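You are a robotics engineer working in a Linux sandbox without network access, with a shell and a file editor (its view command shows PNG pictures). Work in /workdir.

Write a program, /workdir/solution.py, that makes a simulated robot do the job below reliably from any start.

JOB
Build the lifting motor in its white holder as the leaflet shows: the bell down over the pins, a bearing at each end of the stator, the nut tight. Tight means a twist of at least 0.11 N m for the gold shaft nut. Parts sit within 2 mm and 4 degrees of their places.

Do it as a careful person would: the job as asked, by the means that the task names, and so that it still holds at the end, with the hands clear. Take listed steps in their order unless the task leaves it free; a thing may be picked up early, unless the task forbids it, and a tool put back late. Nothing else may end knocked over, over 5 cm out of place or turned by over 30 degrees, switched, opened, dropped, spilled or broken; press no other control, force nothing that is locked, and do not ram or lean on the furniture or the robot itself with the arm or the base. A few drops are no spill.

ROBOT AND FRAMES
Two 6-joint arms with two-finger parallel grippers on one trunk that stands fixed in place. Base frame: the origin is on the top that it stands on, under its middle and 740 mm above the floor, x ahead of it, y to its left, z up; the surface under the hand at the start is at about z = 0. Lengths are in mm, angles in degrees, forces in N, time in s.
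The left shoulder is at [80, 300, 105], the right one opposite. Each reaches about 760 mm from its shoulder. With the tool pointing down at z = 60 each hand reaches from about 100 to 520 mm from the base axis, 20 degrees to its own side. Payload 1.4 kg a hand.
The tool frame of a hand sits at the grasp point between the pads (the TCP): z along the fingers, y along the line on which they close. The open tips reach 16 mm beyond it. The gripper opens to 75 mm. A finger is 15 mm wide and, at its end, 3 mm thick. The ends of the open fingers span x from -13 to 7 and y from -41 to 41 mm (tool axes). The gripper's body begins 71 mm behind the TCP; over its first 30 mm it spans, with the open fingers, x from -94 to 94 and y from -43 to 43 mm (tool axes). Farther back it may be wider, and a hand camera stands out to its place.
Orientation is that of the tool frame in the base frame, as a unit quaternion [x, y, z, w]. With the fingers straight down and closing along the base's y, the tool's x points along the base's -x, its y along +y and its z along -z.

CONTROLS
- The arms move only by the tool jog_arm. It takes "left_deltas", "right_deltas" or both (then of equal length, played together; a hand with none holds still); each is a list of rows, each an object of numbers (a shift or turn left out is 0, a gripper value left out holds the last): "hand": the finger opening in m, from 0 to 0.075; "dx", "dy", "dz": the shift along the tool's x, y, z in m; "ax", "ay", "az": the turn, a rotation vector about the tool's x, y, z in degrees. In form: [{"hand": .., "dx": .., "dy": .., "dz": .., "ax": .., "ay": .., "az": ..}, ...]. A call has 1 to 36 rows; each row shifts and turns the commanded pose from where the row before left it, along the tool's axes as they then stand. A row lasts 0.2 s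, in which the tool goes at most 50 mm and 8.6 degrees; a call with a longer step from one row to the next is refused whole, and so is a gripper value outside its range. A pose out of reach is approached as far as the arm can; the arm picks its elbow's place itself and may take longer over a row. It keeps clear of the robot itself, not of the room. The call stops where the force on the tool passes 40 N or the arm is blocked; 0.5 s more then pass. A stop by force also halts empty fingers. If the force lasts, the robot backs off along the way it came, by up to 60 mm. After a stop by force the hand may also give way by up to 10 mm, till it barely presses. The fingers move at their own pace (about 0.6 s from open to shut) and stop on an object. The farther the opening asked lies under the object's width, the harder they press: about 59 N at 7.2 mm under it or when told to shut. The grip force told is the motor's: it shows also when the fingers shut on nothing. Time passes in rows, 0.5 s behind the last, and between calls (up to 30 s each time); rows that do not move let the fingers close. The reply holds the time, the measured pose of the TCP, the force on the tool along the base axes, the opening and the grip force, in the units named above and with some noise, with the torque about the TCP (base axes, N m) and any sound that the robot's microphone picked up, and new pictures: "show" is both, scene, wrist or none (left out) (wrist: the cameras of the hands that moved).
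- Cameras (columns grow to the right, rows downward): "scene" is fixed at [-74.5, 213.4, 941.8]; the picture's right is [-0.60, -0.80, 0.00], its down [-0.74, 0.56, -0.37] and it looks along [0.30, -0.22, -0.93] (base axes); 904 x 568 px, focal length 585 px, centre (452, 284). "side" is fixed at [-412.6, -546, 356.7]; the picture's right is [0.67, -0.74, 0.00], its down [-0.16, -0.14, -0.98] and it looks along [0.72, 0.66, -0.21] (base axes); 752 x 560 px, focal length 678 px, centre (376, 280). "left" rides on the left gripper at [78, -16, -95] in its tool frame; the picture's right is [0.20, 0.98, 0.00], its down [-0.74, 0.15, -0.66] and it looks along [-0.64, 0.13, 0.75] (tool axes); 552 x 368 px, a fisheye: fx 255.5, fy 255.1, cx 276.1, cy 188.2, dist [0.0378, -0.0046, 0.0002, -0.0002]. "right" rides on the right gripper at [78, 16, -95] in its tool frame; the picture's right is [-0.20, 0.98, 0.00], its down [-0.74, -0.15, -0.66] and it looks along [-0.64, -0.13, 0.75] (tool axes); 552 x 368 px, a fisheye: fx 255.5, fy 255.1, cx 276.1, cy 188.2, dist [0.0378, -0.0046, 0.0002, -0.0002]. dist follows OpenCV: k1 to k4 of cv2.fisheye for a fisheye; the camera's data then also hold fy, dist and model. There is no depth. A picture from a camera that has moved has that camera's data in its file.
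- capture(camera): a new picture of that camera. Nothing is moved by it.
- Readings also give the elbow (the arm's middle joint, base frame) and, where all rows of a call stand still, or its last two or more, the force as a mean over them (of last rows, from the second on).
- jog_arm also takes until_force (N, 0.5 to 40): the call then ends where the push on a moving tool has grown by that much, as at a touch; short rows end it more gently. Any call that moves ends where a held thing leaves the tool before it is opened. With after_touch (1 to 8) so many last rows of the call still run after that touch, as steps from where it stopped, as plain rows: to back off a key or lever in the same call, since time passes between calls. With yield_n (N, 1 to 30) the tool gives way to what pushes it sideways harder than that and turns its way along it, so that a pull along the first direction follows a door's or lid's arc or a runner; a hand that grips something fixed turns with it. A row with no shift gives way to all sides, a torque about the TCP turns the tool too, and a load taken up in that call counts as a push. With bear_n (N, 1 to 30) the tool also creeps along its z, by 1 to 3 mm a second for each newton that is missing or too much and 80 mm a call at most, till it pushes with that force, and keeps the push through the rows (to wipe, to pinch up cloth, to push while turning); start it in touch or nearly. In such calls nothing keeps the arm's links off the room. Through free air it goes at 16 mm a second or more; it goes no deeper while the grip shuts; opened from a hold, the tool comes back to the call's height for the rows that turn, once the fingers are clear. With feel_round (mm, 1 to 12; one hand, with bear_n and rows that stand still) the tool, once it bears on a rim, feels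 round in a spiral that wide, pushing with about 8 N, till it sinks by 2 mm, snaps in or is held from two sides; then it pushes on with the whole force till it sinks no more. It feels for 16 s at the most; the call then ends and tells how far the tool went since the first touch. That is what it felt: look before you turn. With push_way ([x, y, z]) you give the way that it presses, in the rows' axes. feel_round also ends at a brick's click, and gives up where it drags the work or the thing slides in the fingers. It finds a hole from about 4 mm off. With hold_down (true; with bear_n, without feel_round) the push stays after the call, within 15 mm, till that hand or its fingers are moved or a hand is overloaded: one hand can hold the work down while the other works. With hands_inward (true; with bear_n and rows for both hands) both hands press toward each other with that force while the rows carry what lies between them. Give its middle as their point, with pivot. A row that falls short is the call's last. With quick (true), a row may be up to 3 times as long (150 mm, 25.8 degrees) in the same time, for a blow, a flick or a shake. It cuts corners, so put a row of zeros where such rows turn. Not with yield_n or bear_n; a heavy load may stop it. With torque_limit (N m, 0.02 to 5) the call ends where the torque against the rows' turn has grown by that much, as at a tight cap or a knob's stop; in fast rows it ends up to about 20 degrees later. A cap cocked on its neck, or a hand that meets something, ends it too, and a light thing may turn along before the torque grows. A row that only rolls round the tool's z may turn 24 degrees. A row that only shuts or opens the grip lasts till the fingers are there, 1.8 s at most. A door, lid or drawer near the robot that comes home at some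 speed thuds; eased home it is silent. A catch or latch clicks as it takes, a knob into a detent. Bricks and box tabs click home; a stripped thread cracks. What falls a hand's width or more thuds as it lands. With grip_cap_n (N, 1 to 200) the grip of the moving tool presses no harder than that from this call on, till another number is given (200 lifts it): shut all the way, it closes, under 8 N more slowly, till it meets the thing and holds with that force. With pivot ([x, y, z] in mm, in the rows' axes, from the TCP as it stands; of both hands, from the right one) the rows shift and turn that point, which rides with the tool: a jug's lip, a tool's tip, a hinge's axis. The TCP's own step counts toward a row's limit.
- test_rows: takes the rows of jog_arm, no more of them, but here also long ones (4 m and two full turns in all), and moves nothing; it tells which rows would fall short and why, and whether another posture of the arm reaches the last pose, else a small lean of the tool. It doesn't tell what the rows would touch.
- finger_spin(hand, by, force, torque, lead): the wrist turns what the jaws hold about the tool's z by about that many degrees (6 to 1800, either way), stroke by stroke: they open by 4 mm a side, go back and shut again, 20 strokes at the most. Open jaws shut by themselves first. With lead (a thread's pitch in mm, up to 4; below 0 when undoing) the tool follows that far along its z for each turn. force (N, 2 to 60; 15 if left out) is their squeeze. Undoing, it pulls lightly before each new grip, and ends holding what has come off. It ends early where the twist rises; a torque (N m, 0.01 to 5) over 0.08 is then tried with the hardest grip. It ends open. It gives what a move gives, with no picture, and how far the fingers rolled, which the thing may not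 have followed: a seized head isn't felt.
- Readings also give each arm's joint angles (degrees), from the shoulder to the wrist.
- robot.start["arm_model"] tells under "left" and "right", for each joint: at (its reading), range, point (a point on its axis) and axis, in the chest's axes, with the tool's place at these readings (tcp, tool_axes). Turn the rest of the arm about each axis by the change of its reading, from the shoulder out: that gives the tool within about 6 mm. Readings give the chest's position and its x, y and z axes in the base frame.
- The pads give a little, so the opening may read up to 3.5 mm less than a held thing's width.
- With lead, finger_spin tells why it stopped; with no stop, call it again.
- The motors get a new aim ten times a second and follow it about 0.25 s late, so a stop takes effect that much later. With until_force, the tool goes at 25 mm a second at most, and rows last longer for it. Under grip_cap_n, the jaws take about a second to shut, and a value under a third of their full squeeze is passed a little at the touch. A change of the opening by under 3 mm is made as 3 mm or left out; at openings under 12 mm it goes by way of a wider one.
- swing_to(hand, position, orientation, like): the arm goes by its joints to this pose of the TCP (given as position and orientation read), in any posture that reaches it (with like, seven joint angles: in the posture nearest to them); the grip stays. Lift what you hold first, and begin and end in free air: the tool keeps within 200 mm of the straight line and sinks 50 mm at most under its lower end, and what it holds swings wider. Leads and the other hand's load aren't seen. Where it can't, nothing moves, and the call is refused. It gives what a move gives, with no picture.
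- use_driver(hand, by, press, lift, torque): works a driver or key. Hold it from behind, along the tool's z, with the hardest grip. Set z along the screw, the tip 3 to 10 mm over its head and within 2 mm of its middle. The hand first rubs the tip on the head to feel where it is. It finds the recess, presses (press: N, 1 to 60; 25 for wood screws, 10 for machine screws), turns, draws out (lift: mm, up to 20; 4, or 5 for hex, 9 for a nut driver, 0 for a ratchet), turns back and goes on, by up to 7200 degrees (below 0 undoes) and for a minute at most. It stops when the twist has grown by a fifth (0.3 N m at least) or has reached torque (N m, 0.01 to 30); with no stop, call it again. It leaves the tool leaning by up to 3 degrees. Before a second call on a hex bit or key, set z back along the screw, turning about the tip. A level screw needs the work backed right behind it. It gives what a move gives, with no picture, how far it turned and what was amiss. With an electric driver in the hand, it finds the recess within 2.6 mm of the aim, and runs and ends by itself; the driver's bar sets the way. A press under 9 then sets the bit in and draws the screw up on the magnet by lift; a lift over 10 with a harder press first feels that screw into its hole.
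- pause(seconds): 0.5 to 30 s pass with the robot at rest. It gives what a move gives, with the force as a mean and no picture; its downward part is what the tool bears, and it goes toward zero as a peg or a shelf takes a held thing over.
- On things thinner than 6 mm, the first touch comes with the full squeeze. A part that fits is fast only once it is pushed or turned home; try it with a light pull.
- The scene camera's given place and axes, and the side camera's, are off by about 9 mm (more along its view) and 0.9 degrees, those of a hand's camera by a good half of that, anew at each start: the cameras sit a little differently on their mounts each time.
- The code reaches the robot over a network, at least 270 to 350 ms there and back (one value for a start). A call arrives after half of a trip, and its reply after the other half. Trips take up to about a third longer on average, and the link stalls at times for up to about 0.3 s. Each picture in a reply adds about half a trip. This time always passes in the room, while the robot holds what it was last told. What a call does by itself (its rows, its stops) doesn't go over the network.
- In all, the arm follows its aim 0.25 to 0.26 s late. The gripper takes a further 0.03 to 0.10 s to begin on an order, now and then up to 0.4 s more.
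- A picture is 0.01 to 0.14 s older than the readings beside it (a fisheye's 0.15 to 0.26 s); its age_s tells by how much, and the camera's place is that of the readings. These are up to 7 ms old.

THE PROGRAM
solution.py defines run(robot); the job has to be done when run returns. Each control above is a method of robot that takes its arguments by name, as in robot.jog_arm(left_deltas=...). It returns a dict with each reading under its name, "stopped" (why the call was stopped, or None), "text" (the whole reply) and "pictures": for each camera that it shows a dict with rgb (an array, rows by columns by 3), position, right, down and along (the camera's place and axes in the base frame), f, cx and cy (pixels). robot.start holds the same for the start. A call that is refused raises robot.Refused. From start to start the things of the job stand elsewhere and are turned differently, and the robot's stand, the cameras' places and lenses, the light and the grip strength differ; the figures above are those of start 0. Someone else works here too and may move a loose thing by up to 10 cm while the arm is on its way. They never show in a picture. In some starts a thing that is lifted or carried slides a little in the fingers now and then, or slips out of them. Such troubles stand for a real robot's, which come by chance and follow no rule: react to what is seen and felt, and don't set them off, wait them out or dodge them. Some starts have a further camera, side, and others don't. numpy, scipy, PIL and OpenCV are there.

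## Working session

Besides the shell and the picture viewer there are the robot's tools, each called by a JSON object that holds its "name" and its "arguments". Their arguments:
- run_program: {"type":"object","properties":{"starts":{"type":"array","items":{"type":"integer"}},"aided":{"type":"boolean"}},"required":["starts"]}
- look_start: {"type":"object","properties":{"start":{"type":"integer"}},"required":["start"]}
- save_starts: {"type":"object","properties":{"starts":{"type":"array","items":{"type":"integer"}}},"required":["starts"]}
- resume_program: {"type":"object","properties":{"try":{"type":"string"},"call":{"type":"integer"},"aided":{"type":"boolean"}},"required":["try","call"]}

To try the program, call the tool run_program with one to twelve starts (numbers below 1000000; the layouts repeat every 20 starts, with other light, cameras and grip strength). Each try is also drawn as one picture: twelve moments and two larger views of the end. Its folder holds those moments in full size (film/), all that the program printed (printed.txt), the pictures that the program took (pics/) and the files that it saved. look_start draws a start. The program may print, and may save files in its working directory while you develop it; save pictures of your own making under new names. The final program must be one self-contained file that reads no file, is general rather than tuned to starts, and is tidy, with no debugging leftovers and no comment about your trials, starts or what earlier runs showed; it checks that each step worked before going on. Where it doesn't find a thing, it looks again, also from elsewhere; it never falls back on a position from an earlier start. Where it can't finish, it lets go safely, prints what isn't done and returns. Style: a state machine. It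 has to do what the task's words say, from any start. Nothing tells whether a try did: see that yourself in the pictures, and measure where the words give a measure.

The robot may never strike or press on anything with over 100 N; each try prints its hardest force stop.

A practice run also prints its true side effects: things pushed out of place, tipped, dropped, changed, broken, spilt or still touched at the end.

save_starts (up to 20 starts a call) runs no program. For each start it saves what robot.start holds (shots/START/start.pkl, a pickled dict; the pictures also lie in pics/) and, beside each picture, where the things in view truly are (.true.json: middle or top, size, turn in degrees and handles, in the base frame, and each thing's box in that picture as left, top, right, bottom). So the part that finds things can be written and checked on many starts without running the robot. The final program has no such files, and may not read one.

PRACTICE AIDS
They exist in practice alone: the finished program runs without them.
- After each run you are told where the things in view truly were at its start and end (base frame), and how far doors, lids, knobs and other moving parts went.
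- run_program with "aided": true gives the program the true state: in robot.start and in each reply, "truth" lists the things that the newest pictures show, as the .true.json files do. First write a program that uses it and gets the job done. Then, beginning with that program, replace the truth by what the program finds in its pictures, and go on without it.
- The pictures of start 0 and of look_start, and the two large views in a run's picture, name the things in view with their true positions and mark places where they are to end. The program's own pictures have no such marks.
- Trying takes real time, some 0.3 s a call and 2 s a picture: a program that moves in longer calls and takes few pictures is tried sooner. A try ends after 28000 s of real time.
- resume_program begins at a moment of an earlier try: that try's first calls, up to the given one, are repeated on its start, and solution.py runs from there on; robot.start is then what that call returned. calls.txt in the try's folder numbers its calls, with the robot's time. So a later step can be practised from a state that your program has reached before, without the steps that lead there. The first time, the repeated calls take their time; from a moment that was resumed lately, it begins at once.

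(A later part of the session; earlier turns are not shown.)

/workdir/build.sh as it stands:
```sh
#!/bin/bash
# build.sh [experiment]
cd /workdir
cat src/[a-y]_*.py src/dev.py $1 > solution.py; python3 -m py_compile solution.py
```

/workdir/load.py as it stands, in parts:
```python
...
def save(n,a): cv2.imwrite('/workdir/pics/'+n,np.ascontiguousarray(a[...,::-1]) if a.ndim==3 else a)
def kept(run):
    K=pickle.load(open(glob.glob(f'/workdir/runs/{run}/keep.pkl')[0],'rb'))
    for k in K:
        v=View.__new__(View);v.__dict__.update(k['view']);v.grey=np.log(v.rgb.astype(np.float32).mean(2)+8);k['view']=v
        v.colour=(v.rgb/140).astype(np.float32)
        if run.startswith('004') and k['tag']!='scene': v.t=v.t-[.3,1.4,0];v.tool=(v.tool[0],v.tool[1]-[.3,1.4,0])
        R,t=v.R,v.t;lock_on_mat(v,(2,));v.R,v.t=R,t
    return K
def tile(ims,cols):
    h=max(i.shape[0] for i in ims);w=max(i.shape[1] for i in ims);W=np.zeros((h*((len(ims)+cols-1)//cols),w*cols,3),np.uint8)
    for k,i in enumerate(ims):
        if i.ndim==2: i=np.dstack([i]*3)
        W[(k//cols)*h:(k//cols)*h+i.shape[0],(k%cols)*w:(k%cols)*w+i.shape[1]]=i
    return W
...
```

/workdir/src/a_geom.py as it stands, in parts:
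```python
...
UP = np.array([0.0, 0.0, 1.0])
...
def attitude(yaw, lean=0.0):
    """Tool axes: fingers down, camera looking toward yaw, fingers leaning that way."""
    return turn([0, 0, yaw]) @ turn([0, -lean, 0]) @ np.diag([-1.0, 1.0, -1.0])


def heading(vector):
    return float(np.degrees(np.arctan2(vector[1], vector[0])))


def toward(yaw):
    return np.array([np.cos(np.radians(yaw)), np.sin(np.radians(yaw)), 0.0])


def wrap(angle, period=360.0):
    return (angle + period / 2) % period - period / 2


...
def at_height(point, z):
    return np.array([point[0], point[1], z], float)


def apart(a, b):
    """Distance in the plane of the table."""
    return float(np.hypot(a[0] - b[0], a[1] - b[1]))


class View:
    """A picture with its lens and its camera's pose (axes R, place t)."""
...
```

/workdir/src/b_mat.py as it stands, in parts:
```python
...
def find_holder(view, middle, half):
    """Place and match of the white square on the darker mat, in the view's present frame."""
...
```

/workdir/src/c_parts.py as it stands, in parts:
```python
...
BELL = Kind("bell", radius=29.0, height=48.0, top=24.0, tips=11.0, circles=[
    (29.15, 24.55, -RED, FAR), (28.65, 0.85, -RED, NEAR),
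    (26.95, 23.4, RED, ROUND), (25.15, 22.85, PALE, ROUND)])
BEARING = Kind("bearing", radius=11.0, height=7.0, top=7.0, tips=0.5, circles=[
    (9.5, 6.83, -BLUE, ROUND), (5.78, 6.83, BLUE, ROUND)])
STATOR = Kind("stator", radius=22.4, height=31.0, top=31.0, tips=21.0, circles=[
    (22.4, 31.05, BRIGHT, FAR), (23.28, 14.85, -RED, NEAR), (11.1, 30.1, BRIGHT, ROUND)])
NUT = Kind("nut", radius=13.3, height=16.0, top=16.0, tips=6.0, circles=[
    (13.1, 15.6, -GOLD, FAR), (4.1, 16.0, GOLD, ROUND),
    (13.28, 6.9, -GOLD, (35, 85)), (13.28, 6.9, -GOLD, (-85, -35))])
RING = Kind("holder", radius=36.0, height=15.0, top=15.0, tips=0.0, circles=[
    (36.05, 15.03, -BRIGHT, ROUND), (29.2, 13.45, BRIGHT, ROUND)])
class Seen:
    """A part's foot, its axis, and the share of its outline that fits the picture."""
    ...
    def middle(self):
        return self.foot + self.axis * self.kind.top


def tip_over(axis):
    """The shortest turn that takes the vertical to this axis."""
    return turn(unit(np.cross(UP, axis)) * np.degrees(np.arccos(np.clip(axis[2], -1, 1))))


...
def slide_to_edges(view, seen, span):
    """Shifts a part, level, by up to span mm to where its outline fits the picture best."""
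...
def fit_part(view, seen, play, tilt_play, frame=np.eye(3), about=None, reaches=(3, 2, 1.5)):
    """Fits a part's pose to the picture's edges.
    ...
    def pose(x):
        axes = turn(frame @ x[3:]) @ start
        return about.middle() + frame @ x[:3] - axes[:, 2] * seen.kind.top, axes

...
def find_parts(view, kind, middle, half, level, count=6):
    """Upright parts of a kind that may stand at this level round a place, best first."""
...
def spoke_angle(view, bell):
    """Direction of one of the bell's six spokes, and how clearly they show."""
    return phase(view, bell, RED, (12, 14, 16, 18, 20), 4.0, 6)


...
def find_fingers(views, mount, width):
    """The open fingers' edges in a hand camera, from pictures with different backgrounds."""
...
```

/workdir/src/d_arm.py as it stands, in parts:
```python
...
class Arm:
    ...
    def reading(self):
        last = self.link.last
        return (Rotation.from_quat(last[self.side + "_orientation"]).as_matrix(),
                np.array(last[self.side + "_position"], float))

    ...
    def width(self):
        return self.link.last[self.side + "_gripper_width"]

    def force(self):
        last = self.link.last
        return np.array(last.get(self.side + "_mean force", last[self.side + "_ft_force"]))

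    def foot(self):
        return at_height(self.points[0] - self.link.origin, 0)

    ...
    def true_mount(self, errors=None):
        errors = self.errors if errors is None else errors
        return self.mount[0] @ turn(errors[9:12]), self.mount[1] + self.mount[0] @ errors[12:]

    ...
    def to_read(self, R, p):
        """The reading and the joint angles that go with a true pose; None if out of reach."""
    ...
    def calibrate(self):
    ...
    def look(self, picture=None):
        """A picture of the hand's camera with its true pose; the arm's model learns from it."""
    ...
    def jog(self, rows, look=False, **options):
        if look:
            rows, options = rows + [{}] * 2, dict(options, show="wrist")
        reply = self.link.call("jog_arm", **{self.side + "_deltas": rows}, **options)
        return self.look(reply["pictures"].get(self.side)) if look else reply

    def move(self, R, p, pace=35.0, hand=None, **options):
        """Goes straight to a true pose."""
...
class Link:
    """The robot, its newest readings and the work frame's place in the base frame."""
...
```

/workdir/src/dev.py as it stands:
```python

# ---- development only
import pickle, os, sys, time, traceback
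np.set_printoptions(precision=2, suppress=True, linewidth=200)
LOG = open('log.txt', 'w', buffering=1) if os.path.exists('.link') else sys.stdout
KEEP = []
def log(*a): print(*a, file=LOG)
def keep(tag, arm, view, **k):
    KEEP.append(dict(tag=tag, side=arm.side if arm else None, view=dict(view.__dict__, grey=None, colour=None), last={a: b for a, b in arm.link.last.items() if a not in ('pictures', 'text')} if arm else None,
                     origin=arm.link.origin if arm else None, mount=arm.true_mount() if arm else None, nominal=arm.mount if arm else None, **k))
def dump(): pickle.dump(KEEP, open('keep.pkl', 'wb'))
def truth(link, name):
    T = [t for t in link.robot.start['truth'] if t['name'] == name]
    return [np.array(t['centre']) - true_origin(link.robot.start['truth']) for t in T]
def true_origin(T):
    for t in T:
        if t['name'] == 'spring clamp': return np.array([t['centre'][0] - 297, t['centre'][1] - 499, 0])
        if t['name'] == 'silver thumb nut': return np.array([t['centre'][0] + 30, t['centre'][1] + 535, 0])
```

{"name": "run_program", "arguments": {"starts": [0], "aided": true}}

```text
start 0: the program ran to its end; ended at 123 s after 101 calls; force stops 0; side effects: none; picture: runs/005_start0/film.png
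truly, at the start (base frame, mm): red motor bell middle [126.0, 89.0, 24.0], turned 170.0 degrees; ball bearing middle [300.0, 207.0, 24.0], turned -81.0 degrees; wound stator middle [239.0, -194.0, 16.0], turned 83.0 degrees; ball bearing middle [317.0, 108.0, 24.0], turned -81.0 degrees; gold shaft nut middle [308.0, 158.0, 28.0], turned 99.0 degrees; leaflet middle [531.0, -169.0, 133.0], turned -105.0 degrees; bearing peg board middle [308.0, 158.0, 13.0], turned -81.0 degrees; spring clamp middle [531.0, 439.0, 13.0], turned 125.0 degrees; green cell middle [284.0, -461.0, 41.0], turned 90.0 degrees; green cell middle [284.0, -507.0, 41.0], turned 90.0 degrees; wooden cell rack middle [284.0, -530.0, 15.0], turned -90.0 degrees; green cell middle [284.0, -553.0, 41.0], turned 90.0 degrees; green cell middle [284.0, -599.0, 41.0], turned 90.0 degrees; silver thumb nut middle [204.0, -595.0, 8.0], turned 90.0 degrees
truly, at the end (base frame, mm): red motor bell middle [126.0, 89.0, 24.0], turned 170.0 degrees; ball bearing middle [300.0, 207.0, 24.0], turned -81.0 degrees; wound stator middle [239.0, -194.0, 16.0], turned 83.0 degrees; ball bearing middle [317.0, 108.0, 24.0], turned -81.0 degrees; gold shaft nut middle [308.0, 158.0, 28.0], turned 99.0 degrees; leaflet middle [531.0, -169.0, 133.0], turned -105.0 degrees; bearing peg board middle [308.0, 158.0, 13.0], turned -81.0 degrees; green cell middle [284.0, -461.0, 41.0], turned 90.0 degrees; green cell middle [284.0, -507.0, 41.0], turned 90.0 degrees; wooden cell rack middle [284.0, -530.0, 15.0], turned -90.0 degrees; green cell middle [284.0, -553.0, 41.0], turned 90.0 degrees; green cell middle [284.0, -599.0, 41.0], turned 90.0 degrees; silver thumb nut middle [204.0, -595.0, 8.0], turned 90.0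 degrees
{'stopped': None, 'text': 'every row is in reach', 'every row is in reach': '', 'pictures': {}}
{'stopped': None, 'text': "left hand would fall short: row 3 (row 3: the arm would meet the robot's body; short by 104.0 mm and 0.0 degrees; no clear posture reaches the last pose from here)", 'left hand would fall short': "row 3 (row 3: the arm would meet the robot's body; short by 104.0 mm and 0.0 degrees; no clear posture reaches the last pose from here)", 'pictures': {}}
{'stopped': None, 'text': 'left hand would fall short: row 1 (row 1: the arm would meet the other arm; short by 270.0 mm and 0.0 degrees; no clear posture reaches the last pose from here)', 'left hand would fall short': 'row 1 (row 1: the arm would meet the other arm; short by 270.0 mm and 0.0 degrees; no clear posture reaches the last pose from here)', 'pictures': {}}
```

```bash
cd /workdir && cut -c1-170 runs/005_start0/log.txt
```

```text
dy 1 [-0.84 -0.13 -0.14] [ 0.07  0.08 -0.15 -0.03  0.05 -0.09] [ 1.   0.  -2.3]
dy 1 [-0.86  0.66  0.29] [-0.06  0.1  -0.1  -0.11  0.06 -0.16] [ 1.3 -1.   0.4]
dy 1 [-0.79  0.92  0.51] [-0.1   0.1  -0.04 -0.17  0.06 -0.2 ] [-1.3  1.4 -0.4]
dy 1 [-0.66  1.92  0.36] [-0.26  0.07 -0.05 -0.14  0.06 -0.36] [-0.2  0.  -0.9]
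dy 1 [-0.61  1.84  0.25] [-0.25  0.06 -0.05 -0.12  0.06 -0.35] [ 0.7 -1.1  0.9]
dy 1 [-0.75  2.68  0.39] [-0.38  0.1  -0.09 -0.13  0.07 -0.48] [-0.3 -0.1 -0.1]
dy -1 [-0.8   2.76  0.39] [-0.39  0.11 -0.11 -0.13  0.07 -0.49] [-0.1 -0.6 -0.1]
dy -1 [-0.75  2.68  0.29] [-0.38  0.09 -0.11 -0.11  0.07 -0.48] [-0.4 -1.1  0.8]
dy -1 [-0.81  2.18  0.36] [-0.3   0.11 -0.1  -0.12  0.06 -0.4 ] [ 0.5 -0.1  0.1]
dy -1 [-0.5   2.58  0.89] [-0.37  0.06  0.08 -0.26  0.07 -0.47] [-1.3  1.9 -0.1]
dy -1 [0.17 1.47 0.47] [-0.21 -0.01  0.11 -0.11  0.01 -0.37] [-2.   5.2 -2.4]
dy -1 [0.08 0.61 0.53] [-0.04 -0.1   0.24 -0.25  0.06 -0.3 ] [0.1 0.6 0.3]
dy -1 [-0.23 -0.26  0.58] [ 0.07  0.06  0.05 -0.12  0.   -0.18] [-0.3 -1.  -0.4]
dy -1 [ 0.09 -1.22  0.45] [ 0.24 -0.12  0.26 -0.24  0.05 -0.01] [-0.2  0.6 -0.2]
dy -1 [-0.03 -1.98  0.21] [ 0.34 -0.01  0.08 -0.06 -0.01  0.08] [-0.1  1.5  0.7]
dy -1 [-0.12 -2.84  0.27] [ 0.5  -0.09  0.19 -0.19  0.04  0.24] [ 1.   0.9 -0.6]
dy -1 [-0.24 -3.83  0.22] [ 0.65 -0.07  0.17 -0.18  0.03  0.4 ] [-0.1  0.3 -0.3]
dy -1 [-0.15 -3.78  0.13] [ 0.64 -0.09  0.18 -0.17  0.03  0.39] [-0.6  0.8 -0.1]
dy 1 [-0.24 -3.83  0.13] [ 0.65 -0.07  0.15 -0.16  0.03  0.4 ] [-0.5  0.8 -0.3]
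dy 1 [-0.36 -3.21  0.15] [ 0.56 -0.04  0.1  -0.15  0.04  0.3 ] [-0.7  0.7 -0.4]
dy 1 [-0.36 -3.21  0.15] [ 0.56 -0.04  0.1  -0.15  0.04  0.3 ] [-0.9  1.2 -0.1]
dy 1 [-0.38 -2.99  0.16] [ 0.52 -0.03  0.1  -0.15  0.04  0.27] [-0.5  0.6 -0.5]
dy 1 [-0.37 -2.18  0.09] [ 0.4  -0.03  0.07 -0.13  0.04  0.14] [-2.   1.  -0.1]
dy 1 [-0.36 -1.6   0.12] [ 0.31 -0.03  0.07 -0.13  0.05  0.05] [-0.6  1.3  0.6]
dx 1 [-0.4  -1.73  0.11] [ 0.33 -0.02  0.06 -0.13  0.04  0.07] [-0.7  1.   0.3]
dx 1 [-0.22 -1.63  0.02] [ 0.31 -0.06  0.09 -0.12  0.05  0.05] [-1.1 -1.1  0.3]
dx 1 [ 0.35 -1.89  0.63] [ 0.31 -0.07  0.26 -0.18 -0.01  0.15] [ 1.7 -3.5  1.6]
dx 1 [ 0.47 -1.71  0.75] [ 0.3   0.05  0.15 -0.03  0.04  0.15] [ 1.5 -2.1  0.3]
dx 1 [ 1.93 -0.87  1.04] [ 0.16 -0.25  0.62 -0.21  0.05  0.  ] [ 1.1 -1.8  0.1]
dx 1 [ 1.98 -0.96  1.14] [ 0.17 -0.26  0.66 -0.24  0.05  0.02] [ 0.9 -2.  -0.4]
dx -1 [ 2.06 -0.91  1.15] [ 0.16 -0.28  0.68 -0.25  0.05  0.01] [ 0.6 -2.5 -0.1]
dx -1 [ 1.98 -0.96  1.14] [ 0.15 -0.16  0.54 -0.12 -0.   -0.01] [-0.4 -0.6  0.2]
dx -1 [ 2.03 -1.05  1.14] [ 0.16 -0.18  0.56 -0.12 -0.01  0.01] [ 0.  -0.7 -0.3]
dx -1 [ 1.55 -0.97  0.72] [ 0.18 -0.18  0.45 -0.11  0.05  0.02] [-1.   0.4 -0.4]
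dx -1 [ 0.08 -1.1  -0.35] [ 0.18 -0.19  0.16 -0.13 -0.05 -0.08] [-1.7  1.9 -0.5]
dx -1 [-0.12 -0.99 -0.05] [ 0.17 -0.14  0.16 -0.18 -0.05 -0.09] [-0.5  2.  -0.9]
dx -1 [-0.3  -0.86 -0.15] [ 0.14 -0.09  0.08 -0.13 -0.05 -0.02] [-0.8  1.   0.3]
dx -1 [-0.96 -0.79  0.33] [ 0.17  0.12 -0.09 -0.12  0.05  0.01] [-2.1  1.8 -1. ]
dx -1 [-2.38 -1.48 -0.06] [ 0.28  0.26 -0.4  -0.11 -0.    0.02] [-0.9  2.2 -0.7]
dx -1 [-2.51 -1.44 -0.17] [ 0.28  0.29 -0.46 -0.08 -0.    0.02] [-0.7  1.5  0. ]
dx -1 [-4.07 -1.52 -0.43] [ 0.3   0.62 -0.98  0.11 -0.    0.04] [-1.3  2.2 -0.7]
dx -1 [-4.15 -1.56 -0.54] [ 0.31  0.64 -1.03  0.14 -0.    0.05] [-0.3  0.9 -1. ]
dx 1 [-4.2  -1.48 -0.44] [ 0.3   0.65 -1.03  0.13 -0.    0.04] [-1.   1.1  0.3]
dx 1 [-4.32 -1.66 -0.55] [ 0.35  0.58 -0.96  0.04  0.05  0.09] [ 0.6 -2.1 -0.3]
dx 1 [-4.03 -0.57 -0.49] [ 0.12  0.47 -0.83 -0.05 -0.05 -0.04] [ 0.2 -1.3 -1.4]
dx 1 [-4.   -1.02 -0.41] [ 0.23  0.61 -0.97  0.1  -0.   -0.04] [ 0.2 -1.2 -0.1]
dx 1 [-3.45 -1.63 -0.11] [ 0.29  0.59 -0.85  0.11 -0.06  0.03] [ 1.4 -2.9  0.1]
dx 1 [-2.22 -1.39  0.25] [ 0.29  0.38 -0.47 -0.01  0.05  0.03] [ 1.3 -1.8 -0.3]
dz 1 [-0.2  -1.41  1.33] [ 0.24  0.31 -0.06  0.01 -0.01 -0.01] [-2.9  3.6 -1. ]
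dz 1 [-0.75 -1.26  1.32] [ 0.21  0.2   0.05 -0.24 -0.    0.06] [ 1.4 -4.   0.3]
dz 1 [-1.18 -1.41  2.09] [ 0.27  0.21  0.19 -0.5   0.05  0.01] [ 0.5 -1.7  0.5]
dz 1 [-1.5  -1.49  2.48] [ 0.28  0.3   0.16 -0.55  0.05  0.02] [ 0.9 -0.9  0.9]
dz 1 [-1.41 -1.43  2.38] [ 0.27  0.28  0.17 -0.54  0.05  0.02] [ 0.  -0.3  1.4]
dz 1 [-1.42 -1.68  2.97] [ 0.26  0.25  0.33 -0.73 -0.05  0.  ] [0.2 0.5 0.8]
dz -1 [-1.31 -1.27  3.  ] [ 0.19  0.23  0.36 -0.74 -0.05  0.02] [ 0.6 -0.4  0.1]
dz -1 [-0.72 -1.18  3.73] [ 0.21  0.18  0.61 -0.88  0.05  0.05] [ 0.  -1.3 -0.1]
dz -1 [-0.62 -1.35  3.72] [ 0.22  0.25  0.53 -0.77 -0.   -0.03] [ 0.3 -0.1 -1.2]
dz -1 [-0.62 -1.35  3.62] [ 0.22  0.24  0.52 -0.75 -0.   -0.03] [-0.1 -0.2  0.1]
dz -1 [-0.85 -1.    2.33] [ 0.18  0.25  0.2  -0.45 -0.   -0.08] [-0.5  0.5 -0.3]
dz -1 [-0.81 -1.09  2.42] [ 0.19  0.24  0.24 -0.48 -0.   -0.07] [-0.9  0.1  0.9]
dz -1 [-0.35 -1.05  2.14] [ 0.2   0.28  0.15 -0.27  0.05 -0.05] [-0.1 -0.2 -0.6]
dz -1 [ 0.12 -1.24  1.95] [ 0.21  0.26  0.14 -0.15 -0.01 -0.04] [ 0.3  0.  -0.8]
dz -1 [-0.05 -1.67  1.33] [ 0.28  0.28 -0.01 -0.   -0.01  0.03] [-0.3  0.  -1.7]
dz -1 [-0.22 -1.29  0.54] [ 0.23  0.29 -0.22  0.19 -0.01 -0.02] [-0.4 -0.7 -1.6]
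dz -1 [-0.4  -1.26 -0.57] [ 0.23  0.3  -0.48  0.44 -0.01 -0.02] [-1.1  1.2 -1.9]
dz -1 [ 0.16 -1.39 -0.85] [ 0.3   0.21 -0.42  0.52  0.09  0.05] [ 0.6 -0.5  0.5]
dz 1 [-0.12 -1.32 -0.66] [ 0.24  0.23 -0.41  0.44 -0.01 -0.01] [-0.3 -0.8 -0.2]
dz 1 [-0.29 -1.99 -1.1 ] [ 0.39  0.15 -0.41  0.42  0.04 -0.01] [ 2.5 -3.8  0.8]
dz 1 [-0.49 -1.08 -0.67] [ 0.23  0.22 -0.41  0.35  0.04 -0.02] [ 0.  -1.1  0.2]
dz 1 [-0.49 -1.07 -0.77] [ 0.23  0.22 -0.43  0.37  0.04 -0.02] [ 0.2 -0.6 -0.1]
dz 1 [-0.49 -1.07 -0.77] [ 0.23  0.22 -0.43  0.37  0.04 -0.02] [-0.3 -0.4 -0.2]
dz 1 [-0.87 -1.31  0.11] [ 0.24  0.18 -0.21  0.03 -0.   -0.01] [ 0.7 -0.7  0.7]
touch [ 0.59 90.41 20.3 ] [240.7  37.3  23.5] [0.16 0.12 0.05] [ 0.18 -0.14  1.05] [-0.43 -0.17  0.1  -1.1   5.18 -9.98]
touch [ 0.36 90.79 18.78] [240.8  37.9  21.9] [0.1  0.11 0.05] [-0.37  0.48  0.89] [-0.44 -0.16  0.11 -1.11  5.17 -9.98]
touch [ 0.33 90.87 17.01] [240.4  38.1  20.2] [0.06 0.08 0.05] [-0.28 -0.46  0.97] [-0.44 -0.16  0.1  -1.11  5.17 -9.98]
touch [ 0.16 91.17 16.31] [240.6  38.5  19.8] [0.08 0.1  0.06] [ 0.24 -0.67  0.69] [-0.43 -0.16  0.11 -1.13  5.19 -9.97]
touch [-0.03 91.53 15.17] [240.3  38.4  18.2] [0.11 0.12 0.06] [-0.83  0.85  1.91] [-0.44 -0.17  0.1  -1.1   5.17 -9.98]
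touch [-0.04 91.53 15.18] [240.3  38.4  18.2] [0.1  0.12 0.06] [-0.34 -0.22  2.46] [-0.44 -0.17  0.1  -1.1   5.17 -9.98]
touch [-0.03 91.52 15.17] [240.1  38.1  18.1] [0.1  0.12 0.06] [-0.25  0.08  3.97] [-0.44 -0.17  0.1  -1.09  5.17 -9.99]
touch [-0.05 91.55 15.2 ] [240.   38.1  18.1] [0.09 0.11 0.06] [ 1.14 -1.78  4.53] [-0.44 -0.17  0.1  -1.08  5.17 -9.99]
touch [-0.04 91.54 15.17] [240.2  38.2  18. ] [0.09 0.1  0.06] [ 0.25 -1.01  5.15] [-0.44 -0.17  0.1  -1.09  5.17 -9.99]
touch [-0.06 91.55 15.15] [240.2  38.2  17.9] [0.03 0.05 0.07] [ 0.71 -1.62  6.03] [-0.44 -0.17  0.1  -1.09  5.17 -9.99]
touch [-0.05 91.56 15.14] [240.4  38.3  17.9] [0.   0.04 0.06] [ 1.08 -2.32  6.96] [-0.44 -0.17  0.1  -1.09  5.17 -9.99]
touch [-0.05 91.55 15.14] [240.1  38.1  17.9] [0.01 0.04 0.06] [ 0.88 -2.01  8.89] [-0.44 -0.17  0.1  -1.09  5.17 -9.99]
touch [-0.06 91.55 15.13] [240.2  38.2  17.8] [0.01 0.03 0.06] [ 0.77 -1.69  8.63] [-0.44 -0.17  0.1  -1.09  5.17 -9.99]
touch [-0.05 91.54 15.12] [240.3  38.3  17.7] [0.   0.02 0.06] [ 1.33 -3.23 10.55] [-0.44 -0.17  0.1  -1.09  5.17 -9.99]
```

```bash
cd /workdir && cat > exp.py <<'E'
def run(robot):
    try: go(robot)
    except Exception: traceback.print_exc()
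    dump()
def settle(a,R,p,tol=.6,n=8):
    for i in range(n):
        a.move(R,p)
        e=a.pose()[1]-p
        if np.linalg.norm(e)<tol: break
    log('   settle',i,e)
def down(a,d,step=3,**k):
    n=int(np.ceil(abs(d)/step));v=a.reading()[0].T@(-UP)*d/n/1000
    return a.jog([dict(dx=v[0],dy=v[1],dz=v[2])]*n,**k)
def tcp_for(R,point): return point-R@np.array([-1,0,11.])
def grasp(a,kind,c,level,yaw,lean,opening):
    R=attitude(yaw,lean);seen=Seen(kind,at_height(c,level))
    a.move(a.pose()[0],at_height(a.pose()[1],110))
    a.move(R,at_height(c,110),hand=opening)
    for z in (kind.height+15,kind.tips+4):
        p=tcp_for(R,seen.foot+UP*z);a.move(R,p);v=a.move(R,p,look=True)
        F=find_parts(v,kind,seen.foot,(110,110) if z>kind.height else (20,20),level);F=[f for f in F if f.quality>.4]
        if F: seen=min(F,key=lambda f:apart(f.foot,seen.foot))
        log(kind.name,'seen',seen.foot,seen.quality,len(F),v.tool[1]-p);keep('pre',a,v)
        settle(a,R,tcp_for(R,seen.foot+UP*z))
    a.jog([{'hand':0.}]);v=a.jog([{}],look=True);keep('grip',a,v)
    s=fit_part(v,slide_to_edges(v,seen,3),(3,3,.1),.3);log(' gripped',a.width(),a.link.last[a.side+'_grip_force'],s.foot,s.quality,v.tool[1],a.force())
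    H=dict(kind=kind,m=(s.middle()-v.t)@v.R,a=s.axis@v.R,sp=toward(spoke_angle(v,s)[0])@v.R)
    v=down(a,-20,5,look=True);held(v,H,'lift');keep('lift',a,v)
    v=a.move(R,at_height(v.tool[1],v.tool[1][2]+50-level+10),look=True);held(v,H,'lift2')
    return H
def held(v,H,tag):
    ax=v.R@H['a'];s=Seen(H['kind'],v.t+v.R@H['m']-ax*H['kind'].top,ax)
    f=fit_part(v,slide_to_edges(v,s,2),10,10);g=fit_part(v,slide_to_edges(v,s,2),(3,3,.05),.05)
    log('  held',tag,s.foot,s.axis*57.3,'free',f.middle()-s.middle(),(f.axis-s.axis)*57.3,'%.2f'%f.quality,'lev',g.middle()-s.middle(),'%.2f'%g.quality)
    return s
def goal(a,H,yaw,lean,foot):
    Rm,pm=a.true_mount();R=attitude(yaw,lean);ax=Rm@H['a'];R=tip_over(R@ax).T@R
    return R,foot-R@(pm+Rm@H['m']-ax*H['kind'].top)
def place(a,H,c,yaw,lean,entry,seat,opening):
    kind=H['kind']
    R,p=goal(a,H,yaw,lean,at_height(c,70));v=a.move(R,p,look=True);held(v,H,'over');keep('over',a,v)
    if kind is BELL:
        sp=heading(v.R@H['sp']);log(' spokes',sp);yaw+=wrap(30-sp,60)
    for z in (entry+8,entry+2.5,entry+2.5):
        R,p=goal(a,H,yaw,lean,at_height(c,z));settle(a,R,p,.4);v=a.look();held(v,H,'align');keep('align',a,v)
    z0=a.reading()[1][2];sent=0
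    for i in range(int((entry-seat+12)/4)+1):
        v=down(a,4,2,look=True);sent+=4;held(v,H,'down %d'%sent);log('      F',a.force(),a.width());keep('down',a,v)
    down(a,-(sent-(z0-a.reading()[1][2])-2));
    a.jog([{'hand':opening/1000}]);v=a.jog([{}],look=True);keep('open',a,v)
    v=a.move(R,at_height(v.tool[1],85),look=True);keep('after',a,v)
    f=fit_part(v,slide_to_edges(v,Seen(kind,at_height(c,seat)),5),10,10);log(' result',f.foot,f.axis*57.3,f.quality,[(t['name'],t['foot_top_z']) for t in a.link.last['truth'] if apart(t['centre'],true_origin(a.link.robot.start['truth']))<20])
def go(robot):
    link=Link(robot);v=View(robot.start['pictures']['scene']);link.origin,_=find_holder(v,(250,0),(150,250))
    A={s:Arm(link,s) for s in('left','right')}
    def park(a):
        sg=1 if a.side=='left' else -1
        a.move(a.pose()[0],at_height(a.pose()[1],130));a.move(attitude(-sg*20),a.foot()+[200,-sg*40,140],hand=75)
    for a in A.values(): park(a)
    for s in ('right','left'):
        a=A[s];az=heading(-a.foot())
        V=[a.move(attitude(az+dy),np.array([0,0,100.])-30*toward(az),look=True) for dy in (0,-50,50,0)]
        a.finger_views.append(find_fingers(V,a.mount,a.width()));a.calibrate()
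        v=a.move(attitude(az),[0,0,45],look=True);ring=fit_part(v,slide_to_edges(v,Seen(RING,(0,0,0)),3),(3,3,.1),.1);log('ring',ring.foot,ring.quality)
        if s=='right': park(a)
    c=ring.foot;L,R=A['left'],A['right']
    B=truth(link,'ball bearing')
    for a,kind,pl,level,op,entry,seat in ((L,BELL,truth(link,'red motor bell')[0],0,75,15,8),(L,BEARING,B[0],20,42,56,22),(R,STATOR,truth(link,'wound stator')[0],0,68,56,14),(L,BEARING,B[1],20,42,56,45),(L,NUT,truth(link,'gold shaft nut')[0],20,46,56,56)):
        H=grasp(a,kind,pl,level,heading(pl-a.foot())+(50 if kind is STATOR else 0),0,op)
        place(a,H,c,heading(c-a.foot()),0,entry,seat,op)
        park(a)
E
./build.sh exp.py
```

```text
(no output)
```

{"name": "run_program", "arguments": {"starts": [19], "aided": true}}

```text
start 19: the program ran to its end; ended at 108 s after 69 calls; force stops 0; side effects: none; picture: runs/006_start19/film.png
truly, at the start (base frame, mm): red motor bell middle [222.0, 96.0, 24.0], turned 135.0 degrees; ball bearing middle [346.0, 260.0, 24.0], turned -105.0 degrees; wound stator middle [142.0, -184.0, 16.0], turned -125.0 degrees; ball bearing middle [320.0, 164.0, 24.0], turned -105.0 degrees; gold shaft nut middle [333.0, 212.0, 28.0], turned 75.0 degrees; bearing peg board middle [333.0, 212.0, 13.0], turned -105.0 degrees; green cell middle [334.0, -411.0, 41.0], turned 90.0 degrees; green cell middle [334.0, -457.0, 41.0], turned 90.0 degrees; wooden cell rack middle [334.0, -480.0, 15.0], turned -90.0 degrees; green cell middle [334.0, -503.0, 41.0], turned 90.0 degrees; green cell middle [334.0, -549.0, 41.0], turned 90.0 degrees; spring clamp middle [581.0, 489.0, 13.0], turned 125.0 degrees; silver thumb nut middle [254.0, -545.0, 8.0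], turned 90.0 degrees; leaflet middle [550.0, 22.0, 133.0], turned -100.0 degrees; white pack shell middle [299.0, -680.0, 49.0], turned -90.0 degrees; leaflet middle [588.0, -680.0, 133.0], turned -90.0 degrees
truly, at the end (base frame, mm): red motor bell middle [284.0, -10.0, 32.0], turned 149.0 degrees; ball bearing middle [346.0, 260.0, 24.0], turned -105.0 degrees; wound stator middle [142.0, -184.0, 16.0], turned -125.0 degrees; ball bearing middle [320.0, 164.0, 24.0], turned -105.0 degrees; gold shaft nut middle [333.0, 212.0, 28.0], turned 75.0 degrees; green cell middle [334.0, -411.0, 41.0], turned 90.0 degrees; green cell middle [334.0, -457.0, 41.0], turned 90.0 degrees; bearing peg board middle [333.0, 212.0, 13.0], turned -105.0 degrees; leaflet middle [550.0, 22.0, 133.0], turned -100.0 degrees; wooden cell rack middle [334.0, -480.0, 15.0], turned -90.0 degrees; green cell middle [334.0, -503.0, 41.0], turned 90.0 degrees; silver thumb nut middle [254.0, -545.0, 8.0], turned 90.0 degrees; green cell middle [334.0, -549.0, 41.0], turned 90.0 degrees; white pack shell middle [299.0, -680.0, 49.0], turned -90.0 degrees
Traceback (most recent call last):
  File "solution.py", line 703, in run
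    try: go(robot)
         ~~^^^^^^^
  File "solution.py", line 772, in go
    park(a)
    ~~~~^^^
  File "solution.py", line 759, in park
    a.move(a.pose()[0],at_height(a.pose()[1],130));a.move(attitude(-sg*20),a.foot()+[200,-sg*40,140],hand=75)
    ~~~~~~^^^^^^^^^^^^^^^^^^^^^^^^^^^^^^^^^^^^^^^^
  File "solution.py", line 659, in move
    raise Trouble(f"the {self.side} hand can't reach {np.round(p)}")
<run_path>.Trouble: the left hand can't reach [ -2.   1. 130.]
```

```bash
cd /workdir && cut -c1-190 runs/006_start19/log.txt; cat > show.py <<'E'
from load import *
# show.py run scale cols idx/tags...
K=kept(sys.argv[1]);sc=float(sys.argv[2]);ims=[]
for i,k in enumerate(K):
    if k['tag'] in sys.argv[4:] or str(i) in sys.argv[4:]:
        a=cv2.resize(np.ascontiguousarray(k['view'].rgb[90:330,140:440]),None,fx=sc,fy=sc,interpolation=cv2.INTER_CUBIC);cv2.putText(a,f"{i} {k['tag']}",(3,14),0,.5,(255,255,0),1,cv2.LINE_AA);ims.append(a)
save('m.png',tile(ims,int(sys.argv[3])))
E
python3 show.py 006_start19 1.3 4 pre grip lift over align open after
```

```text
ring [ 0.07 -0.01 -0.02] 0.8125
ring [-0.06 -0.03 -0.02] 0.725
bell seen [-62.09 105.83  -0.03] 0.95 1 [-0.16  0.58  0.94]
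   settle 0 [ 0.43 -0.14 -0.23]
bell seen [-62.09 105.83  -0.03] 0.95 0 [-0.13  0.31 -0.71]
   settle 5 [-0.12 -0.2   0.39]
 gripped 57.0 59.9 [-61.61 106.37  -0.05] 0.8125 [-62.36 107.18  26.43] [-0.58  0.71  0.22]
  held lift [-61.03 105.66  15.43] [ 0.28 -0.2  57.3 ] free [ 0.08  0.16 -0.07] [ 0.36  0.18 -0.  ] 0.78 lev [-0.02  0.13 -0.01] 0.81
  held lift2 [-61.25 105.95  74.2 ] [ 0.31 -0.29 57.3 ] free [0.06 0.08 0.03] [ 0.42  0.03 -0.  ] 0.73 lev [-0.01  0.04  0.  ] 0.73
  held over [-0.22  0.59 72.54] [-0.22  0.51 57.3 ] free [ 0.15 -0.06 -0.33] [ 0.04  0.18 -0.  ] 0.74 lev [ 0.   -0.01 -0.01] 0.71
 spokes 12.566236330874684
   settle 7 [-0.83  0.42 -0.26]
  held align [-0.29 -0.35 22.16] [ 0.05 -0.1  57.3 ] free [-0.17  0.12  0.13] [ 0.36 -0.11 -0.  ] 0.76 lev [-0.18  0.11 -0.  ] 0.78
   settle 6 [ 0.28 -0.15 -0.23]
  held align [-0.52 -0.1  17.43] [ 0.18 -0.24 57.3 ] free [-0.15  0.15  0.06] [ 0.38  0.   -0.  ] 0.76 lev [-0.19  0.14 -0.  ] 0.76
   settle 7 [-0.07 -0.08 -0.65]
  held align [ 0.19  0.02 17.25] [-0.12 -0.09 57.3 ] free [-0.11  0.15  0.  ] [ 0.43  0.19 -0.  ] 0.77 lev [-0.19  0.11 -0.  ] 0.76
  held down 4 [-0.06  0.31 13.94] [-0.07 -0.14 57.3 ] free [-0.1   0.11  0.01] [ 0.28 -0.01 -0.  ] 0.76 lev [-0.14  0.1  -0.  ] 0.79
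      F [ 0.68 -1.14 -0.05] 57.0
  held down 8 [-0.12  0.31 11.02] [-0.13 -0.06 57.3 ] free [ 0.37 -0.12 -0.65] [-0.24  0.48 -0.  ] 0.75 lev [ 0.02 -0.05 -0.02] 0.69
      F [ 1.24 -1.69 -0.01] 57.0
  held down 12 [-0.13  0.27  8.28] [-0.19  0.01 57.3 ] free [ 0.35 -0.14 -0.68] [-0.32  0.37 -0.  ] 0.59 lev [-0.05  0.   -0.01] 0.57
      F [ 0.71 -0.55  1.88] 57.0
  held down 16 [-0.14  0.26  8.26] [-0.2   0.05 57.3 ] free [ 0.35 -0.17 -0.75] [-0.36  0.38 -0.  ] 0.59 lev [-0.11  0.03 -0.01] 0.55
      F [ 2.13 -2.61  3.29] 57.0
  held down 20 [-0.15  0.28  8.25] [-0.28  0.18 57.3 ] free [ 1.1  -0.41 -1.88] [-1.49  0.58 -0.03] 0.60 lev [-0.07  0.02 -0.01] 0.55
      F [ 2.12 -2.3   5.68] 57.0
 result [ 0.32 -0.03  7.18] [-0.45  1.07 57.29] 0.85 [('red motor bell', [8.0, 56.0])]
```

View /workdir/pics/m.png

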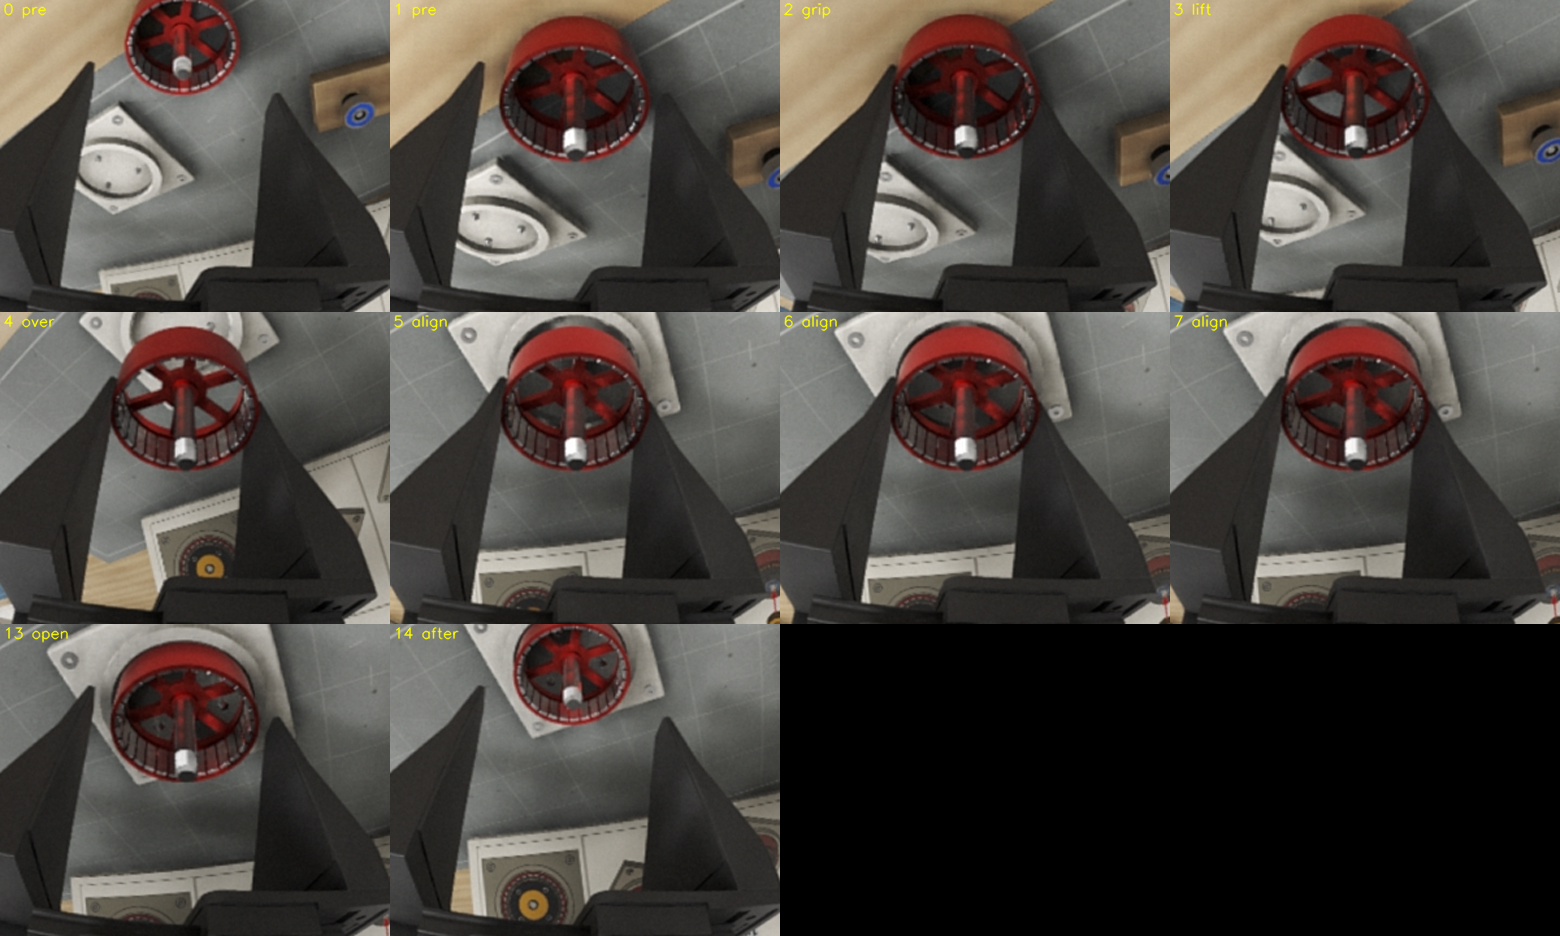

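```bash
cd /workdir && cat > t_reach.py <<'E'
from load import *
class Rb: start=pickle.load(open('shots/0/start.pkl','rb'))
link=Link(Rb);a=Arm(link,'left');print(a.limits,a.foot())
for dy in (0,45,90):
  print('dy',dy)
  for lean in (0,10,20,30):
    row=[]
    for z in (20,50,80,110,140):
        ok=[r for r in range(60,660,10) if a.to_read(attitude(dy,lean),a.foot()+[r,0,z])]
        row.append((z,ok[0],ok[-1]) if ok else None)
    print(lean,row)
E
python3 t_reach.py
sed -i 's/a.move(a.pose()\[0\],at_height(a.pose()\[1\],130));/a.move(a.pose()[0],at_height(a.pose()[1],100));/; s/a.move(a.pose()\[0\],at_height(a.pose()\[1\],110))/a.move(a.pose()[0],at_height(a.pose()[1],100))/; s/at_height(c,110)/at_height(c,100)/' exp.py; ./build.sh exp.py
```

```text
[[-148.  173.]
 [ -88.  118.]
 [   2.  175.]
 [ -88.   88.]
 [   2.  178.]
 [-118.  118.]] [ 60.2 300.1   0. ]
dy 0
0 [(20, 60, 460), (50, 60, 440), (80, 60, 420), (110, 60, 390), (140, 100, 350)]
10 [(20, 60, 500), (50, 60, 490), (80, 60, 480), (110, 60, 460), (140, 80, 430)]
20 [(20, 60, 550), (50, 60, 540), (80, 60, 520), (110, 60, 510), (140, 60, 490)]
30 [(20, 60, 590), (50, 60, 580), (80, 60, 570), (110, 60, 560), (140, 60, 540)]
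dy 45
0 [(20, 60, 470), (50, 60, 460), (80, 60, 430), (110, 60, 400), (140, 100, 360)]
10 [(20, 60, 500), (50, 60, 490), (80, 60, 480), (110, 60, 450), (140, 90, 420)]
20 [(20, 60, 540), (50, 60, 520), (80, 60, 510), (110, 70, 500), (140, 90, 470)]
30 [(20, 60, 570), (50, 70, 560), (80, 80, 540), (110, 90, 530), (140, 100, 510)]
dy 90
0 [(20, 60, 500), (50, 60, 490), (80, 60, 460), (110, 90, 430), (140, 130, 390)]
10 [(20, 60, 500), (50, 60, 490), (80, 60, 460), (110, 100, 430), (140, 140, 390)]
20 [(20, 60, 500), (50, 60, 480), (80, 90, 460), (110, 120, 430), (140, 170, 380)]
30 [(20, 110, 490), (50, 110, 480), (80, 110, 450), (110, 150, 410), (140, 210, 350)]
```

{"name": "run_program", "arguments": {"starts": [19], "aided": true}}

```text
start 19: the program ran to its end; ended at 430 s after 311 calls; force stops 2, the hardest at 42 N; side effects: none; picture: runs/007_start19/film.png
truly, at the start (base frame, mm): red motor bell middle [222.0, 96.0, 24.0], turned 135.0 degrees; ball bearing middle [346.0, 260.0, 24.0], turned -105.0 degrees; wound stator middle [142.0, -184.0, 16.0], turned -125.0 degrees; ball bearing middle [320.0, 164.0, 24.0], turned -105.0 degrees; gold shaft nut middle [333.0, 212.0, 28.0], turned 75.0 degrees; bearing peg board middle [333.0, 212.0, 13.0], turned -105.0 degrees; green cell middle [334.0, -411.0, 41.0], turned 90.0 degrees; green cell middle [334.0, -457.0, 41.0], turned 90.0 degrees; wooden cell rack middle [334.0, -480.0, 15.0], turned -90.0 degrees; green cell middle [334.0, -503.0, 41.0], turned 90.0 degrees; green cell middle [334.0, -549.0, 41.0], turned 90.0 degrees; spring clamp middle [581.0, 489.0, 13.0], turned 125.0 degrees; silver thumb nut middle [254.0, -545.0, 8.0], turned 90.0 degrees; leaflet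 middle [550.0, 22.0, 133.0], turned -100.0 degrees; white pack shell middle [299.0, -680.0, 49.0], turned -90.0 degrees; leaflet middle [588.0, -680.0, 133.0], turned -90.0 degrees
truly, at the end (base frame, mm): red motor bell middle [339.0, 55.0, 20.0], turned -154.0 degrees; ball bearing middle [282.0, -13.0, 39.0], turned -169.0 degrees; wound stator middle [282.0, -12.0, 26.0], turned -174.0 degrees; ball bearing middle [321.0, 164.0, 24.0], turned -105.0 degrees; gold shaft nut middle [285.0, -9.0, 50.0], turned 40.0 degrees; bearing peg board middle [334.0, 212.0, 13.0], turned -105.0 degrees; green cell middle [334.0, -411.0, 41.0], turned 90.0 degrees; green cell middle [334.0, -457.0, 41.0], turned 90.0 degrees; wooden cell rack middle [334.0, -480.0, 15.0], turned -90.0 degrees; green cell middle [334.0, -503.0, 41.0], turned 90.0 degrees; silver thumb nut middle [254.0, -545.0, 8.0], turned 90.0 degrees; green cell middle [334.0, -549.0, 41.0], turned 90.0 degrees; leaflet middle [550.0, 22.0, 133.0], turned -100.0 degrees; spring clamp middle [581.0, 489.0, 13.0], turned 125.0 degrees; white pack shell middle [299.0, -680.0, 49.0], turned -90.0 degrees
```

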